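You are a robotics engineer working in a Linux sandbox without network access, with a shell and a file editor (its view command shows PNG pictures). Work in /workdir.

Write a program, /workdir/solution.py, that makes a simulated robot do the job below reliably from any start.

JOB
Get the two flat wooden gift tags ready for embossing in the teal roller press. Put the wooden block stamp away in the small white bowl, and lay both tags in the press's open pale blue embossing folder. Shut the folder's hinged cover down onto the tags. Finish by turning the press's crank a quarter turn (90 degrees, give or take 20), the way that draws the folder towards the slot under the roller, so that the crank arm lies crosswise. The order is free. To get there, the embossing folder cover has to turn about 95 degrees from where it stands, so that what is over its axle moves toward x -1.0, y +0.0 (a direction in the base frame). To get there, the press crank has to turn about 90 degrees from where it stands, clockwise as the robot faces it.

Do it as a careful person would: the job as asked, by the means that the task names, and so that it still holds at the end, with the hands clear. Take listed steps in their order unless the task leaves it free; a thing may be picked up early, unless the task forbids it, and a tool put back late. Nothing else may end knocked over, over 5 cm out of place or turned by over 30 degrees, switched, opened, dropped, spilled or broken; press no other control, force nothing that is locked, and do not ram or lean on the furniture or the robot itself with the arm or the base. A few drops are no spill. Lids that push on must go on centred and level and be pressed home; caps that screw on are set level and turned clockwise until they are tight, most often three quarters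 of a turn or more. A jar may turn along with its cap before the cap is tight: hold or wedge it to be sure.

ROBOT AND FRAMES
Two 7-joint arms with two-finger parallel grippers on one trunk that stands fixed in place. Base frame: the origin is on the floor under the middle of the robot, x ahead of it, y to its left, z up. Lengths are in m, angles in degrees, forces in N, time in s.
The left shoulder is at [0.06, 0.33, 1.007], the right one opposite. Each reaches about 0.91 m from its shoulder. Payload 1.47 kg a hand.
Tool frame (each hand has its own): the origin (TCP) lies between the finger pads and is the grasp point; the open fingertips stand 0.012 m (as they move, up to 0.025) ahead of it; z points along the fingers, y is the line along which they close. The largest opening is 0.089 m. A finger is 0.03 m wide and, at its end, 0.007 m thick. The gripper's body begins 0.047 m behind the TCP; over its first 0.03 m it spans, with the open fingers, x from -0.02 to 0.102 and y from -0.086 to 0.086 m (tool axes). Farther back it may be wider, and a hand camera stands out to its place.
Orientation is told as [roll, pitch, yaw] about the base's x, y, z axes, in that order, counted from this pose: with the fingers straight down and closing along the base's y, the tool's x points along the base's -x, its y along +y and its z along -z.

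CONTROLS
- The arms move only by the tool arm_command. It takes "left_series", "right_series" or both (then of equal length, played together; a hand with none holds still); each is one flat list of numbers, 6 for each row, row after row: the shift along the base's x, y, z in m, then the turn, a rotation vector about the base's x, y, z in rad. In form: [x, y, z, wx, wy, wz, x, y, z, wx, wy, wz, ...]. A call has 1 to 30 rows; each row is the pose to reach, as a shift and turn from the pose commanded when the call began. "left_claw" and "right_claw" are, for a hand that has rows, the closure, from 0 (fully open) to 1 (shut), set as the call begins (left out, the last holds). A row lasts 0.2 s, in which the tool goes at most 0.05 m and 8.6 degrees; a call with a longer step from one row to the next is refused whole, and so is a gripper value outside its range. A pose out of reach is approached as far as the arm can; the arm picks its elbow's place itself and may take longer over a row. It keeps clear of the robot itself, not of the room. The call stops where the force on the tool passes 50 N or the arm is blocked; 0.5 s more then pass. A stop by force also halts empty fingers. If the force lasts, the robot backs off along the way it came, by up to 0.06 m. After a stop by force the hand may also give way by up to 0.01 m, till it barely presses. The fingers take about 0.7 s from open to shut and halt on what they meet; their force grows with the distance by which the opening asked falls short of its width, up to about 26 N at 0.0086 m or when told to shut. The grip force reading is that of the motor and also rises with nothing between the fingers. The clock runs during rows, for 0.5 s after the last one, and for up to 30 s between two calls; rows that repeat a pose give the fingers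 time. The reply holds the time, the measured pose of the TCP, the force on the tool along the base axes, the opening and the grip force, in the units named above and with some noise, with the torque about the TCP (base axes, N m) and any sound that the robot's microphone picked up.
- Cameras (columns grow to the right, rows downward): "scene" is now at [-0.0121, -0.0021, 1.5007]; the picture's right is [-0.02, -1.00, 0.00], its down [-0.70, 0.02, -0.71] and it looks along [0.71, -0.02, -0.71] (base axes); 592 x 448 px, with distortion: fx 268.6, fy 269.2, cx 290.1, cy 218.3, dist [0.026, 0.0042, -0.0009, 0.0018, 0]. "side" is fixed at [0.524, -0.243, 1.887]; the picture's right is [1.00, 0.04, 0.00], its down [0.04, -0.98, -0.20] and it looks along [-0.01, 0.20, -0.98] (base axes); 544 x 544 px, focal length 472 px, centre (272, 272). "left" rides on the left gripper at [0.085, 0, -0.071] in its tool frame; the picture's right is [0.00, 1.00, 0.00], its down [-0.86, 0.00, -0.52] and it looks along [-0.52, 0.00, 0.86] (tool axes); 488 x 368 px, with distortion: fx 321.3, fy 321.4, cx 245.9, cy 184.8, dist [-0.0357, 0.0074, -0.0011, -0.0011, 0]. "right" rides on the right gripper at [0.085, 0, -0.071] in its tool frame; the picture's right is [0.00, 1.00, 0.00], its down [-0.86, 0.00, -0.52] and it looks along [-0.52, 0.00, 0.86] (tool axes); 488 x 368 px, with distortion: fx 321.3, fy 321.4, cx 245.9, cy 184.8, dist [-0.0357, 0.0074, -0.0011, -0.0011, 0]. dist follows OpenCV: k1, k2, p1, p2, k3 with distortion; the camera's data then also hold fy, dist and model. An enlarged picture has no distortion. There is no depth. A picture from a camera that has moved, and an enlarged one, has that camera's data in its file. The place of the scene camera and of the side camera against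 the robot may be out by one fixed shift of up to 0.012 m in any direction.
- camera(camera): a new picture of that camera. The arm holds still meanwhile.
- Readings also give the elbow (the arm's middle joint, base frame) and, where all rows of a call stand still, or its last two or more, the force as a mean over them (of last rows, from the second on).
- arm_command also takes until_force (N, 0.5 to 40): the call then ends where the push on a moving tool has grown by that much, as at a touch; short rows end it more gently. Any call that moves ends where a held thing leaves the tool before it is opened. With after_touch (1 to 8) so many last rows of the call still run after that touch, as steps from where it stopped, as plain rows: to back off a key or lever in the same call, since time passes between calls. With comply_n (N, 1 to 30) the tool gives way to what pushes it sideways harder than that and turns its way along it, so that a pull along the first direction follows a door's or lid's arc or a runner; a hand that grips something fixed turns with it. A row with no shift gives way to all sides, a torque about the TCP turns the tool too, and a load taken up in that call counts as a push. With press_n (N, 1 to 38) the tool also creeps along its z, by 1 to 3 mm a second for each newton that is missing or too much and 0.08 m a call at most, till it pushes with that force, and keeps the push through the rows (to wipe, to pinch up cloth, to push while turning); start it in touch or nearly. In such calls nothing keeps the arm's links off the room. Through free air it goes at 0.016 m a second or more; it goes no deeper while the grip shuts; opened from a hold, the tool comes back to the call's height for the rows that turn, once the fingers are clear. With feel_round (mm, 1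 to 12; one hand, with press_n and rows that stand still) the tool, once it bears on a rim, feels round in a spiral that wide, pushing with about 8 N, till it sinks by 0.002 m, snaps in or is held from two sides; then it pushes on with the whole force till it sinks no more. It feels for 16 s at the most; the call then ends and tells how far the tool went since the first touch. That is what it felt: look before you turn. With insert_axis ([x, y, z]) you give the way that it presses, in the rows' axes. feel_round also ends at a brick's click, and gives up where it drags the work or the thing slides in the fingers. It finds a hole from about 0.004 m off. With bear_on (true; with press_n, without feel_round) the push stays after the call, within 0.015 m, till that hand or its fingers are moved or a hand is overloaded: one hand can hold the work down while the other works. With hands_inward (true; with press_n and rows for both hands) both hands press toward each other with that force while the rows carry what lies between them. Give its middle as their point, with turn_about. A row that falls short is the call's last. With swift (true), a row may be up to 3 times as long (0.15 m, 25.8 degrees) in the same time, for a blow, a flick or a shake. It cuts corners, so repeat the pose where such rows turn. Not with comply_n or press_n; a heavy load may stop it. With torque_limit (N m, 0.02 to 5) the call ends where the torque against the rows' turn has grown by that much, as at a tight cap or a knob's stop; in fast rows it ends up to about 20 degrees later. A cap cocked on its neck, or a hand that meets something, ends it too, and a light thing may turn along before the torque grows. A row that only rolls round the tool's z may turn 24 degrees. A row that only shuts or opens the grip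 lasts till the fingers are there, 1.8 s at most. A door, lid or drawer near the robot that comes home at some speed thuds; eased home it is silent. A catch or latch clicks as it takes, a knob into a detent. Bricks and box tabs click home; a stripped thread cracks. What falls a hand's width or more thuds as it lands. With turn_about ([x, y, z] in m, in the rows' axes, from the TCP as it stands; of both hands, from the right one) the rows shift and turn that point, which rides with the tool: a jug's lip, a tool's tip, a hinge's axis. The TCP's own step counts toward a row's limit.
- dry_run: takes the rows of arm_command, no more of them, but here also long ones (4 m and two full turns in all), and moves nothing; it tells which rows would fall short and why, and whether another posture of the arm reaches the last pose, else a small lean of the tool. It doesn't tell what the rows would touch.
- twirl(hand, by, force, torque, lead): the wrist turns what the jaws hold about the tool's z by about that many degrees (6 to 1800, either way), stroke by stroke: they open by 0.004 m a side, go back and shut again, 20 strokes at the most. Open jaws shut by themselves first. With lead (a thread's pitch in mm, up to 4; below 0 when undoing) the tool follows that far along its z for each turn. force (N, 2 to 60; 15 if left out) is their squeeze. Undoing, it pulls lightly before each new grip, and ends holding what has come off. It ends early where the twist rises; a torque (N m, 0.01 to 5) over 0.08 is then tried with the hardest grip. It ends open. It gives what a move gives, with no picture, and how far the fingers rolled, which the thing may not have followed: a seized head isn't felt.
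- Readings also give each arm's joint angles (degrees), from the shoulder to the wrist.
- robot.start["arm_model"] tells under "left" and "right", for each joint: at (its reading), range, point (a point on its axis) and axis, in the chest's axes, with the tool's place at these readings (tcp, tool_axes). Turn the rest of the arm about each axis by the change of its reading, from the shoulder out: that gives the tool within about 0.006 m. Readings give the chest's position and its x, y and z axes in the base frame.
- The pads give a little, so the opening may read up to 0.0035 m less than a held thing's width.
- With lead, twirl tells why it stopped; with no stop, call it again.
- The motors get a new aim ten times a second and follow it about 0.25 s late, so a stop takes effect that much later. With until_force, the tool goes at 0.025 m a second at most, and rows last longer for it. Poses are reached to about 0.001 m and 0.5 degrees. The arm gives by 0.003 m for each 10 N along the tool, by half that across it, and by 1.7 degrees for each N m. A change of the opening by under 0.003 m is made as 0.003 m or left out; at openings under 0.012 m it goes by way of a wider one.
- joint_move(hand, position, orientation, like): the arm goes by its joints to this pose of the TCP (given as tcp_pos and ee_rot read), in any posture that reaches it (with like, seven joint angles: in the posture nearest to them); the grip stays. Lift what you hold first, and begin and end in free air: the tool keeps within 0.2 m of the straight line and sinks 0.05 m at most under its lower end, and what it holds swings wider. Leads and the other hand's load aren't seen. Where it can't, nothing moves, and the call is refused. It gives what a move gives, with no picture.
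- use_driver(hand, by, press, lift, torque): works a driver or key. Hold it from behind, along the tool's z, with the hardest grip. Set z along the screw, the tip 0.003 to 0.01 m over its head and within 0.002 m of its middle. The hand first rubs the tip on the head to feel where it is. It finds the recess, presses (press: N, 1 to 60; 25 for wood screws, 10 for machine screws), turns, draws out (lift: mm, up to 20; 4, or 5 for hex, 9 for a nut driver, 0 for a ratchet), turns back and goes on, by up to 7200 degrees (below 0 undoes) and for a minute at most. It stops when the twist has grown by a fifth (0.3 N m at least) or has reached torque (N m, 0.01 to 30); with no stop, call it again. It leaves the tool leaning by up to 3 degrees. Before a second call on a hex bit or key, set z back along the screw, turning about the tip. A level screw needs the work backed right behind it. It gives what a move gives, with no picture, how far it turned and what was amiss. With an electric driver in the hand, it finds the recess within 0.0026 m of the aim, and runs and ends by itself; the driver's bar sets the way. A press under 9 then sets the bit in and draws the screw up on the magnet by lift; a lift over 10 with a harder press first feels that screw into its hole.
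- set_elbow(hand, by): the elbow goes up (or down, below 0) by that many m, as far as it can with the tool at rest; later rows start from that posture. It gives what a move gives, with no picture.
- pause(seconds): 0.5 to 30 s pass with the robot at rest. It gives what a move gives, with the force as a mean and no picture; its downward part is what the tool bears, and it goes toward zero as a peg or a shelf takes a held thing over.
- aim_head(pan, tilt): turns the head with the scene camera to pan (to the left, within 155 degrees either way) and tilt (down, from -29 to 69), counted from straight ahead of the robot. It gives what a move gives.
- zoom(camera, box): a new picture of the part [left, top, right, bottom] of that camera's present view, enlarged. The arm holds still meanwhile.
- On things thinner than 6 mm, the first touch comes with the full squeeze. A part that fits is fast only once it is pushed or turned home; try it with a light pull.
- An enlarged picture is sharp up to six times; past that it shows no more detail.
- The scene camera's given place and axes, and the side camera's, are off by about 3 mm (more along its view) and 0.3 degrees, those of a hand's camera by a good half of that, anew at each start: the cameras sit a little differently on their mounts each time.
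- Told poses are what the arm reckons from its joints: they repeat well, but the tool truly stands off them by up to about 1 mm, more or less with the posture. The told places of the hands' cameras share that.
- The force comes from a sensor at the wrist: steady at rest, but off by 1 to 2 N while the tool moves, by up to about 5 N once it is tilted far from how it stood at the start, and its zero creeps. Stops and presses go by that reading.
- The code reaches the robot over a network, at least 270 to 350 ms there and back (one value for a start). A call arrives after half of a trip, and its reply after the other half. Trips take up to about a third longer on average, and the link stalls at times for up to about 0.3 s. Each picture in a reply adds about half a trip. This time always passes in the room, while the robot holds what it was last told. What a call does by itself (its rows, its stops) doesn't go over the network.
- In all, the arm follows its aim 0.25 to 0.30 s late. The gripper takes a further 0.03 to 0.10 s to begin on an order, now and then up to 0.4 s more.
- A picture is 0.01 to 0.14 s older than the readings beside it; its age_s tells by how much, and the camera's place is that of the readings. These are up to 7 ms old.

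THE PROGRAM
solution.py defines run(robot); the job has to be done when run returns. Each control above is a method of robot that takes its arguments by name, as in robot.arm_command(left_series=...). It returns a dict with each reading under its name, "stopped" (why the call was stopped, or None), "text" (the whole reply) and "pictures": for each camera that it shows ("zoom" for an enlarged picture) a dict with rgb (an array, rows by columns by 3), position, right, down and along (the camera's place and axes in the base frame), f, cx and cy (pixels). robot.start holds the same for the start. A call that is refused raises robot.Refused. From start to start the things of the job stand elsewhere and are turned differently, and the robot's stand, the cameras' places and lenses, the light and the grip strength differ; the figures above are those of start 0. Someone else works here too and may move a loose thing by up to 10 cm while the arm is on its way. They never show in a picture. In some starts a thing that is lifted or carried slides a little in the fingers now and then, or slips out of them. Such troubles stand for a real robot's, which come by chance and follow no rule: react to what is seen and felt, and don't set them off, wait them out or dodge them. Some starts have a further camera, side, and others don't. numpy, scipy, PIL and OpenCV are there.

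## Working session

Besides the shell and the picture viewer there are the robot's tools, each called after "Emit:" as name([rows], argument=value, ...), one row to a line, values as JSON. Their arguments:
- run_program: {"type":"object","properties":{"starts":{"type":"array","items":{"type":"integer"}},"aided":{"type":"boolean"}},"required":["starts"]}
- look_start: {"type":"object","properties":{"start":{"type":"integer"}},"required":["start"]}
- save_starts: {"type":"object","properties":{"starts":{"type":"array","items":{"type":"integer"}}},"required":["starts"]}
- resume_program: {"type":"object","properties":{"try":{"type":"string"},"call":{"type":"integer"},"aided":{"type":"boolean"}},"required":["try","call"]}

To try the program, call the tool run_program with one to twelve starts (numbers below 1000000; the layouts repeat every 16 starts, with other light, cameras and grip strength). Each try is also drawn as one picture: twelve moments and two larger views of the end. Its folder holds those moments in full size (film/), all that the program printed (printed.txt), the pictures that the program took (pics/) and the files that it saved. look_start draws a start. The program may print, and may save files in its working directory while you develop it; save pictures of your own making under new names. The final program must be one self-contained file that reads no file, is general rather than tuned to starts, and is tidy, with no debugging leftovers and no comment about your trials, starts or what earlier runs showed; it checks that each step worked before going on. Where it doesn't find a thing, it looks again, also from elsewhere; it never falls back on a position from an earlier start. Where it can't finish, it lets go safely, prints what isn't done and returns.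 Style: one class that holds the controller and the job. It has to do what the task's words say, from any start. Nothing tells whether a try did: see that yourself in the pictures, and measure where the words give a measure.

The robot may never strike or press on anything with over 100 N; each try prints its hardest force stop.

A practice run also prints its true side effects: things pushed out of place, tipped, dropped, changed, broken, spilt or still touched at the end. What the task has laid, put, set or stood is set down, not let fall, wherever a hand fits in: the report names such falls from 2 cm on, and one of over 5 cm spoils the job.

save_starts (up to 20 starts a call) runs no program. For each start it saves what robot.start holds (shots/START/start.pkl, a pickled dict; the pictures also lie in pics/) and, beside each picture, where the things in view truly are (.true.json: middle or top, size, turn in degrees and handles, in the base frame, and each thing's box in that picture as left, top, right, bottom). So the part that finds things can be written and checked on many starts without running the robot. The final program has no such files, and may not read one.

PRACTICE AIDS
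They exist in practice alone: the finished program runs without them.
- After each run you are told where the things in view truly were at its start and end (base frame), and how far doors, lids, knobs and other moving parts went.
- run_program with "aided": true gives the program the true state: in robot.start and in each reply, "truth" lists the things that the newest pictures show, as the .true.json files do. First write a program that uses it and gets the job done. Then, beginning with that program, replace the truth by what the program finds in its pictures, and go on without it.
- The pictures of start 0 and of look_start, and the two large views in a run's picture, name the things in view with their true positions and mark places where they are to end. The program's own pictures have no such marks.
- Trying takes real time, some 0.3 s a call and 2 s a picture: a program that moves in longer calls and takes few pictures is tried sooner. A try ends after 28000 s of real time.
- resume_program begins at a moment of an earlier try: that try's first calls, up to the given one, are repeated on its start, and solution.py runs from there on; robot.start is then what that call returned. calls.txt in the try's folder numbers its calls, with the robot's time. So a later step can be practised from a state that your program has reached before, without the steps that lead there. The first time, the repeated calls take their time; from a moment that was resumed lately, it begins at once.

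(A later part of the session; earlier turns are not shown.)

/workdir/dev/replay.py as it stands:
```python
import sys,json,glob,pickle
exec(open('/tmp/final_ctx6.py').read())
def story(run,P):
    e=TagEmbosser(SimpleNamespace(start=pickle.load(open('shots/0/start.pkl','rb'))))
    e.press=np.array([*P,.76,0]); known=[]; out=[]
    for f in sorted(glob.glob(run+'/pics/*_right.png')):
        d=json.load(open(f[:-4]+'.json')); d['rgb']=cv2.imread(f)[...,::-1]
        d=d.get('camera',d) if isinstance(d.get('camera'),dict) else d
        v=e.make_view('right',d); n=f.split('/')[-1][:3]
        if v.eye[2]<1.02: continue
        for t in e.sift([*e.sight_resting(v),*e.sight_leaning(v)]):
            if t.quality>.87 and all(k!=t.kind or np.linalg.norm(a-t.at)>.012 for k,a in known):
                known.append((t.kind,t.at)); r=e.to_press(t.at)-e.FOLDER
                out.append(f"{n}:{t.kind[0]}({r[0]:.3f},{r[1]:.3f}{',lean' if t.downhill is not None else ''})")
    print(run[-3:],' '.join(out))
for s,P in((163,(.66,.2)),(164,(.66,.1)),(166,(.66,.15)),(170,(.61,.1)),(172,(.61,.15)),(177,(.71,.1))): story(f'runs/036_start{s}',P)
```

Emit:
run_program(starts=[173,174,175,176])

```text
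start 173: the program ran to its end; ended at 238 s after 119 calls; force stops 0; side effects: none; picture: runs/037_start173/film.png
truly, at the start (base frame, m): wood block stamp middle [0.648, 0.035, 0.819], turned -90.0 degrees; bead dish middle [0.562, -0.467, 0.776], turned -28.0 degrees; plywood gift tag middle [0.692, -0.117, 0.761], turned 148.0 degrees; embossing folder top [0.658, 0.035, 0.806], turned -90.0 degrees; plywood gift tag middle [0.585, -0.142, 0.761], turned 18.0 degrees; embossing folder cover middle [0.73, 0.035, 0.876], turned to 95.0 degrees (shut 0.0, open 99.0); press crank middle [0.534, 0.15, 0.863], turned to 0.0 degrees (shut 0.0, open 360.0)
truly, at the end (base frame, m): wood block stamp middle [0.562, -0.47, 0.777], turned -91.0 degrees; bead dish middle [0.562, -0.467, 0.776], turned -28.0 degrees; plywood gift tag middle [0.651, 0.068, 0.807], turned 180.0 degrees; embossing folder top [0.658, 0.049, 0.806], turned -90.0 degrees; plywood gift tag middle [0.65, -0.001, 0.807], turned -178.0 degrees; embossing folder cover middle [0.657, 0.049, 0.813], turned to 3.4 degrees (shut 0.0, open 99.0); press crank middle [0.534, 0.118, 0.831], turned to 90.3 degrees (shut 0.0, open 360.0); press roller middle [0.66, 0.15, 0.831], turned to 41.3 degrees (shut 0.0, open 360.0); embossing press middle [0.66, 0.15, 0.819], turned -90.0 degrees; press bed middle [0.66, 0.049, 0.8], slid to 0.0144 (shut 0.0, open 0.23)
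truly, parts that move: embossing folder cover turns from 0 (shut) to 99 (open) degrees: 95 at the start, 3.4 to 95.1 on the way, 3.4 at the end; press crank turns from 0 (shut) to 360 (open) degrees: 0 at the start, 0 to 90.3 on the way, 90.3 at the end; press roller turns from 0 (shut) to 360 (open) degrees: 0 at the start, 0 to 41.3 on the way, 41.3 at the end; press bed slides from 0 (shut) to 230 (open) mm: 0 at the start, 0 to 14.4 on the way, 14.4 at the end; punch plunger slides from 0 (shut) to 16 (open) mm: -0 at the start, -0 to -0 on the way, -0 at the end; punch lever turns from -9 (shut) to 2 (open) degrees: -9 at the start, -9 to -9 on the way, -9 at the end
Done: stamp in the bowl, tags under the cover, crank crosswise.

start 174: the program ran to its end; ended at 216 s after 109 calls; force stops 0; side effects: none; picture: runs/037_start174/film.png
truly, at the start (base frame, m): wood block stamp middle [0.598, 0.085, 0.819], turned -90.0 degrees; bead dish middle [0.534, -0.266, 0.776], turned 127.0 degrees; plywood gift tag middle [0.613, -0.073, 0.761], turned -55.0 degrees; embossing folder top [0.608, 0.085, 0.806], turned -90.0 degrees; plywood gift tag middle [0.498, -0.132, 0.761], turned 71.0 degrees; embossing folder cover middle [0.68, 0.085, 0.876], turned to 95.0 degrees (shut 0.0, open 99.0); press crank middle [0.484, 0.2, 0.863], turned to 0.0 degrees (shut 0.0, open 360.0)
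truly, at the end (base frame, m): wood block stamp middle [0.537, -0.263, 0.779], turned -90.0 degrees; bead dish middle [0.534, -0.266, 0.776], turned 127.0 degrees; plywood gift tag middle [0.602, 0.119, 0.808], turned 0.0 degrees; embossing folder top [0.608, 0.099, 0.806], turned -90.0 degrees; plywood gift tag middle [0.603, 0.048, 0.807], turned 180.0 degrees; embossing folder cover middle [0.607, 0.099, 0.813], turned to 3.7 degrees (shut 0.0, open 99.0); press crank middle [0.484, 0.168, 0.831], turned to 90.3 degrees (shut 0.0, open 360.0); press roller middle [0.61, 0.2, 0.831], turned to 41.3 degrees (shut 0.0, open 360.0); embossing press middle [0.61, 0.2, 0.819], turned -90.0 degrees; press bed middle [0.61, 0.099, 0.8], slid to 0.0144 (shut 0.0, open 0.23); silicone mat middle [0.817, -0.384, 0.761], its own corners [[0.724, -0.334, 0.761], [0.767, -0.477, 0.761], [0.91, -0.433, 0.761], [0.866, -0.29, 0.761]], 100% lying open; printed backing paper middle [0.815, -0.448, 0.764], its own corners [[0.768, -0.439, 0.77], [0.769, -0.508, 0.761], [0.863, -0.506, 0.76], [0.862, -0.438, 0.77]], 77% lying open; red and green acetate leaf middle [0.78, -0.517, 0.761], its own corners [[0.755, -0.493, 0.761], [0.756, -0.542, 0.761], [0.807, -0.536, 0.761], [0.811, -0.498, 0.761]], 100% lying open; crinkled foil piece middle [0.833, -0.336, 0.762], its own corners [[0.773, -0.281, 0.76], [0.8, -0.393, 0.764], [0.894, -0.389, 0.764], [0.866, -0.265, 0.761]], 100% lying open; white backing paper middle [0.845, -0.342, 0.763], its own corners [[0.784, -0.28, 0.761], [0.83, -0.372, 0.778], [0.905, -0.407, 0.767], [0.872, -0.26, 0.761]], 95% lying open; grid paper sheet middle [0.85, -0.348, 0.76], its own corners [[0.71, -0.132, 0.76], [0.71, -0.564, 0.76], [0.99, -0.564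, 0.76], [0.99, -0.132, 0.76]], 100% lying open
truly, parts that move: embossing folder cover turns from 0 (shut) to 99 (open) degrees: 95 at the start, 3.7 to 95.1 on the way, 3.7 at the end; press crank turns from 0 (shut) to 360 (open) degrees: 0 at the start, 0 to 90.3 on the way, 90.3 at the end; press roller turns from 0 (shut) to 360 (open) degrees: 0 at the start, 0 to 41.3 on the way, 41.3 at the end; press bed slides from 0 (shut) to 230 (open) mm: 0 at the start, 0 to 14.4 on the way, 14.4 at the end; punch plunger slides from 0 (shut) to 16 (open) mm: -0 at the start, -0 to -0 on the way, -0 at the end; punch lever turns from -9 (shut) to 2 (open) degrees: -9 at the start, -9 to -9 on the way, -9 at the end
Done: stamp in the bowl, tags under the cover, crank crosswise.

start 175: the program ran to its end; ended at 244 s after 119 calls; force stops 0; side effects: none; picture: runs/037_start175/film.png
truly, at the start (base frame, m): wood block stamp middle [0.598, 0.035, 0.819], turned -90.0 degrees; bead dish middle [0.517, -0.46, 0.776], turned 59.0 degrees; plywood gift tag middle [0.614, -0.131, 0.761], turned -74.0 degrees; embossing folder top [0.608, 0.035, 0.806], turned -90.0 degrees; plywood gift tag middle [0.577, -0.249, 0.761], turned -167.0 degrees; embossing folder cover middle [0.68, 0.035, 0.876], turned to 95.0 degrees (shut 0.0, open 99.0); press crank middle [0.484, 0.15, 0.863], turned to 0.0 degrees (shut 0.0, open 360.0); press roller middle [0.61, 0.15, 0.831], turned to 0.0 degrees (shut 0.0, open 360.0)
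truly, at the end (base frame, m): wood block stamp middle [0.516, -0.463, 0.777], turned -90.0 degrees; bead dish middle [0.517, -0.46, 0.776], turned 59.0 degrees; plywood gift tag middle [0.598, 0.072, 0.808], turned 0.0 degrees; embossing folder top [0.608, 0.049, 0.806], turned -90.0 degrees; plywood gift tag middle [0.598, 0.0, 0.807], turned 0.0 degrees; embossing folder cover middle [0.607, 0.049, 0.812], turned to 3.2 degrees (shut 0.0, open 99.0); press crank middle [0.484, 0.118, 0.831], turned to 89.6 degrees (shut 0.0, open 360.0); press roller middle [0.61, 0.15, 0.831], turned to 41.0 degrees (shut 0.0, open 360.0); embossing press middle [0.61, 0.15, 0.819], turned -90.0 degrees; press bed middle [0.61, 0.049, 0.8], slid to 0.0143 (shut 0.0, open 0.23); silicone mat middle [0.817, -0.434, 0.761], its own corners [[0.724, -0.384, 0.761], [0.767, -0.527, 0.761], [0.91, -0.483, 0.761], [0.866, -0.34, 0.761]], 100% lying open; crinkled foil piece middle [0.833, -0.386, 0.762], its own corners [[0.773, -0.331, 0.76], [0.8, -0.443, 0.764], [0.894, -0.439, 0.764], [0.866, -0.315, 0.761]], 100% lying open; white backing paper middle [0.845, -0.392, 0.763], its own corners [[0.784, -0.33, 0.761], [0.83, -0.422, 0.778], [0.905, -0.457, 0.767], [0.872, -0.31, 0.761]], 95% lying open; printed backing paper middle [0.815, -0.498, 0.764], its own corners [[0.768, -0.489, 0.77], [0.769, -0.558, 0.761], [0.863, -0.556, 0.76], [0.862, -0.488, 0.77]], 77% lying open; grid paper sheet middle [0.85, -0.398, 0.76], its own corners [[0.71, -0.182, 0.76], [0.71, -0.614, 0.76], [0.99, -0.614, 0.76], [0.99, -0.182, 0.76]], 100% lying open
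truly, parts that move: embossing folder cover turns from 0 (shut) to 99 (open) degrees: 95 at the start, 3.2 to 95.1 on the way, 3.2 at the end; press crank turns from 0 (shut) to 360 (open) degrees: 0 at the start, 0 to 89.6 on the way, 89.6 at the end; press roller turns from 0 (shut) to 360 (open) degrees: 0 at the start, 0 to 41 on the way, 41 at the end; press bed slides from 0 (shut) to 230 (open) mm: 0 at the start, 0 to 14.3 on the way, 14.3 at the end; punch plunger slides from 0 (shut) to 16 (open) mm: -0 at the start, -0 to -0 on the way, -0 at the end; punch lever turns from -9 (shut) to 2 (open) degrees: -9 at the start, -9 to -9 on the way, -9 at the end
Done: stamp in the bowl, tags under the cover, crank crosswise.

start 176: the program ran to its end; ended at 399 s after 193 calls; force stops 0; side effects: none; picture: runs/037_start176/film.png
truly, at the start (base frame, m): wood block stamp middle [0.598, 0.035, 0.819], turned -90.0 degrees; bead dish middle [0.635, -0.44, 0.776], turned 100.0 degrees; plywood gift tag middle [0.474, -0.276, 0.761], turned 121.0 degrees; embossing folder top [0.608, 0.035, 0.806], turned -90.0 degrees; plywood gift tag middle [0.597, -0.171, 0.761], turned 161.0 degrees; embossing folder cover middle [0.68, 0.035, 0.876], turned to 95.0 degrees (shut 0.0, open 99.0); press crank middle [0.484, 0.15, 0.863], turned to 0.0 degrees (shut 0.0, open 360.0)
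truly, at the end (base frame, m): wood block stamp middle [0.634, -0.44, 0.777], turned -117.0 degrees; bead dish middle [0.635, -0.44, 0.776], turned 100.0 degrees; plywood gift tag middle [0.603, 0.072, 0.807], turned 180.0 degrees; embossing folder top [0.608, 0.049, 0.806], turned -90.0 degrees; plywood gift tag middle [0.6, 0.001, 0.807], turned 0.0 degrees; embossing folder cover middle [0.607, 0.049, 0.813], turned to 3.5 degrees (shut 0.0, open 99.0); press crank middle [0.484, 0.118, 0.831], turned to 89.9 degrees (shut 0.0, open 360.0); press roller middle [0.61, 0.15, 0.831], turned to 41.1 degrees (shut 0.0, open 360.0); embossing press middle [0.61, 0.15, 0.819], turned -90.0 degrees; press bed middle [0.61, 0.049, 0.8], slid to 0.0144 (shut 0.0, open 0.23); silicone mat middle [0.817, -0.434, 0.761], its own corners [[0.724, -0.384, 0.761], [0.767, -0.527, 0.761], [0.91, -0.483, 0.761], [0.866, -0.34, 0.761]], 100% lying open; crinkled foil piece middle [0.833, -0.386, 0.762], its own corners [[0.773, -0.331, 0.76], [0.8, -0.443, 0.764], [0.894, -0.439, 0.764], [0.866, -0.315, 0.761]], 100% lying open; white backing paper middle [0.845, -0.392, 0.763], its own corners [[0.784, -0.33, 0.761], [0.83, -0.422, 0.778], [0.905, -0.457, 0.767], [0.872, -0.31, 0.761]], 95% lying open; printed backing paper middle [0.815, -0.498, 0.764], its own corners [[0.768, -0.489, 0.77], [0.769, -0.558, 0.761], [0.863, -0.556, 0.76], [0.862, -0.488, 0.77]], 77% lying open; grid paper sheet middle [0.85, -0.398, 0.76], its own corners [[0.71, -0.182, 0.76], [0.71, -0.614, 0.76], [0.99, -0.614, 0.76], [0.99, -0.182, 0.76]], 100% lying open
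truly, parts that move: embossing folder cover turns from 0 (shut) to 99 (open) degrees: 95 at the start, 3.5 to 97 on the way, 3.5 at the end; press crank turns from 0 (shut) to 360 (open) degrees: 0 at the start, 0 to 89.9 on the way, 89.9 at the end; press roller turns from 0 (shut) to 360 (open) degrees: 0 at the start, 0 to 41.1 on the way, 41.1 at the end; press bed slides from 0 (shut) to 230 (open) mm: 0 at the start, 0 to 14.4 on the way, 14.4 at the end; punch plunger slides from 0 (shut) to 16 (open) mm: -0 at the start, -0 to -0 on the way, -0 at the end; punch lever turns from -9 (shut) to 2 (open) degrees: -9 at the start, -9 to -9 on the way, -9 at the end
Done: stamp in the bowl, tags under the cover, crank crosswise.
```

View /workdir/runs/036_start172/film.png

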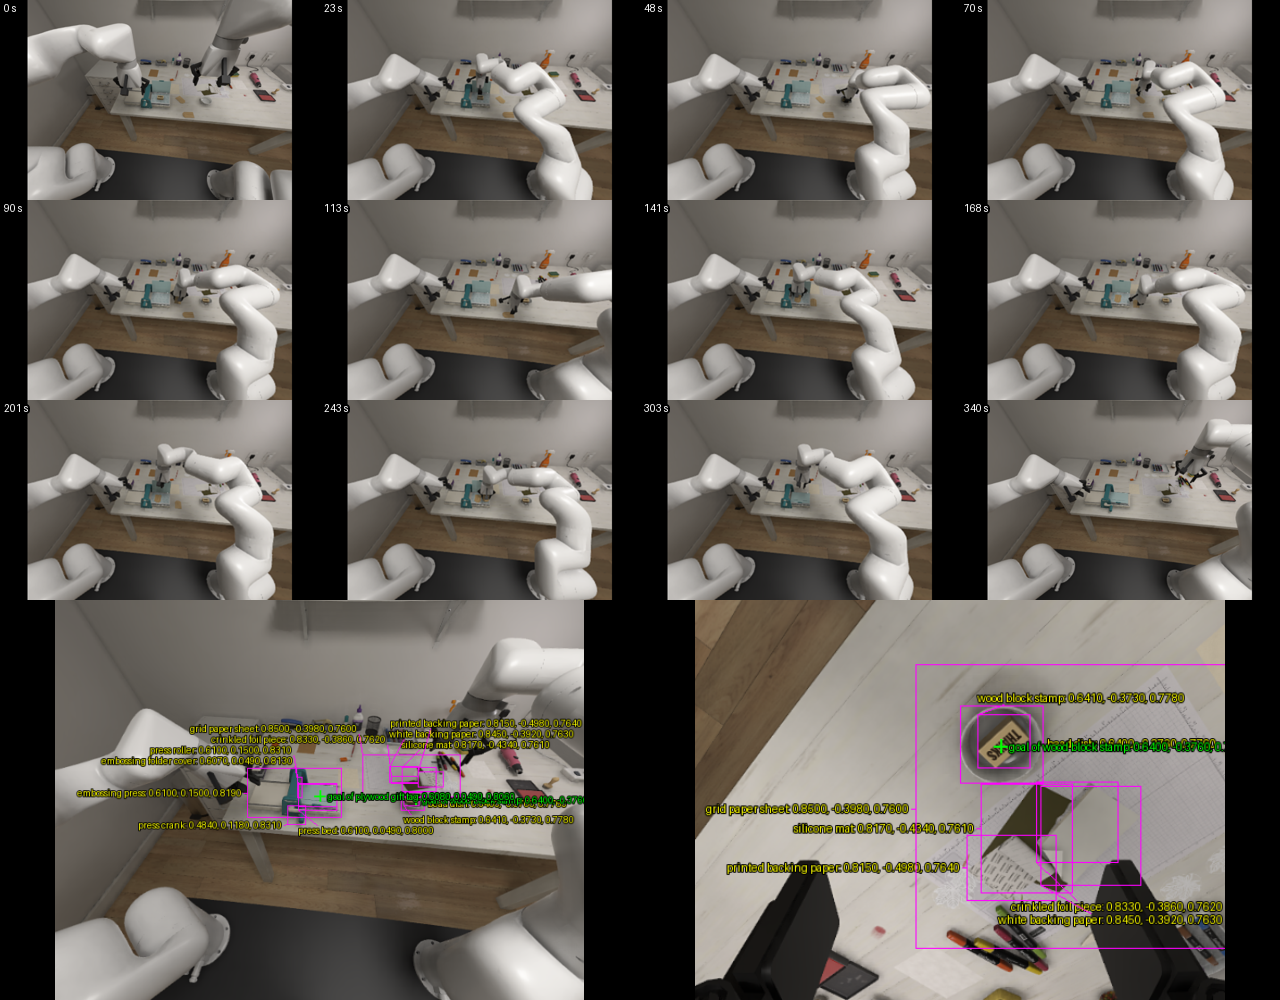

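```bash
cd /workdir; sed -i 's/^for s,P in.*/story("runs\/037_start176",(.61,.15))/' dev/replay.py && python3 dev/replay.py; python3 - <<'E'
for r in ('037_start176','036_start165','036_start167','036_start168','036_start169','036_start171','037_start173','037_start175'):
    print(r[-3:],''.join('R' if l.split()[-1]=='camera' else l.split()[-1][0] for l in open(f'runs/{r}/calls.txt') if l.split()[0].isdigit()))
E
cmp solution.py /tmp/final_ctx6.py && cmp solution.py runs/037_start176/solution.py && echo same
```

```text
176 000:t(-0.013,-0.207) 000:t(-0.136,-0.311) 010:s(-0.012,0.000) 032:s(0.033,0.041) 065:s(0.032,-0.325) 118:t(-0.000,-0.119) 144:t(-0.004,0.023) 161:t(0.001,-0.159) 165:s(0.024,-0.474) 189:t(-0.007,-0.048)
176 jaRaRRaRaRaRaaRaRaaRRaaaRaRaRaaRaRaaaaaaaaaaRaaRaRaRaaRaRaaaaaRaaaaRaaRaRaRaaRaRaaaaaaaaRaaRaRaRaaRaRaaaaaaRaaaaRaaRaRaRaRaaaaaRaaRaRaRaaRaRaaaaaaaRaaaaRaaRaRaRRRaRaaaaaaajRaaRajjaRaaaaaaaaaaaR
165 jaRaRRaRaRaRaaRaRaaaaaaRaaaaRaaRaRaRaaRaRaaaaaaRaaaaRaaRaRaRaaRaRaaaaaaRaaaaRaaRaRaRRRaRaaaaaaajRaaRajjaRaaaaaaaaaaaR
167 jaRaRRaRaRaaRaRaaaaaRaaaaRaaRaRaaRaRaaaaaaaRaaaaRaaRaRaaaRaRaaaaaaaRaaaaRaaRaRRRaRaaaaaaajRaaRajjaRaaaaaaaaaaaR
168 jaRaRRaRaRaRaaRaRaaaaaaRaaaaRaaRaRaRaaRaRaaaaaaaRaaaaRaaRaRaRaaRaRaaaaaaRaaaaRaaRaRaRRRaRaaaaaaajRaaRajjaRaaaaaaaaaaaR
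169 jaRaRRaRaRaRaaRaRaaaaaaRaaaaRaaRaRaRaaRaRaaaaaaaRaaaaRaaRaRaRaaRaRaaaaaaRaaaaRaaRaRaRRRaRaaaaaaajRaaRajjaRaaaaaaaaaaaR
171 jaRaRRaRaRaaRaRaaaaaaRaaaaRaaRaRaRaaRaRaaaaaaRaaaaRaaRaRaRaaRaRaaaaaaaRaaaaRaaRaRaRRRaRaaaaaaajRaaRajjaRaaaaaaaaaaaR
173 jaRaRRaRaRaaRaRaaaaaaRaaRaaaaRaaRaRaRaaRaRaaaaaaRaaaaRaaRaRaRaaRaRaaaaaaaRaaaaRaaRaRaRRRaRaaaaaaajRaaRajjaRaaaaaaaaaaaR
175 jaRaRRaRaRaaRaRaaaaaaRaaRaaaaRaaRaRaRaaRaRaaaaaaRaaaaRaaRaRaRaaRaRaaaaaaaRaaaaRaaRaRaRRRaRaaaaaaajRaaRajjaRaaaaaaaaaaaR
same
```

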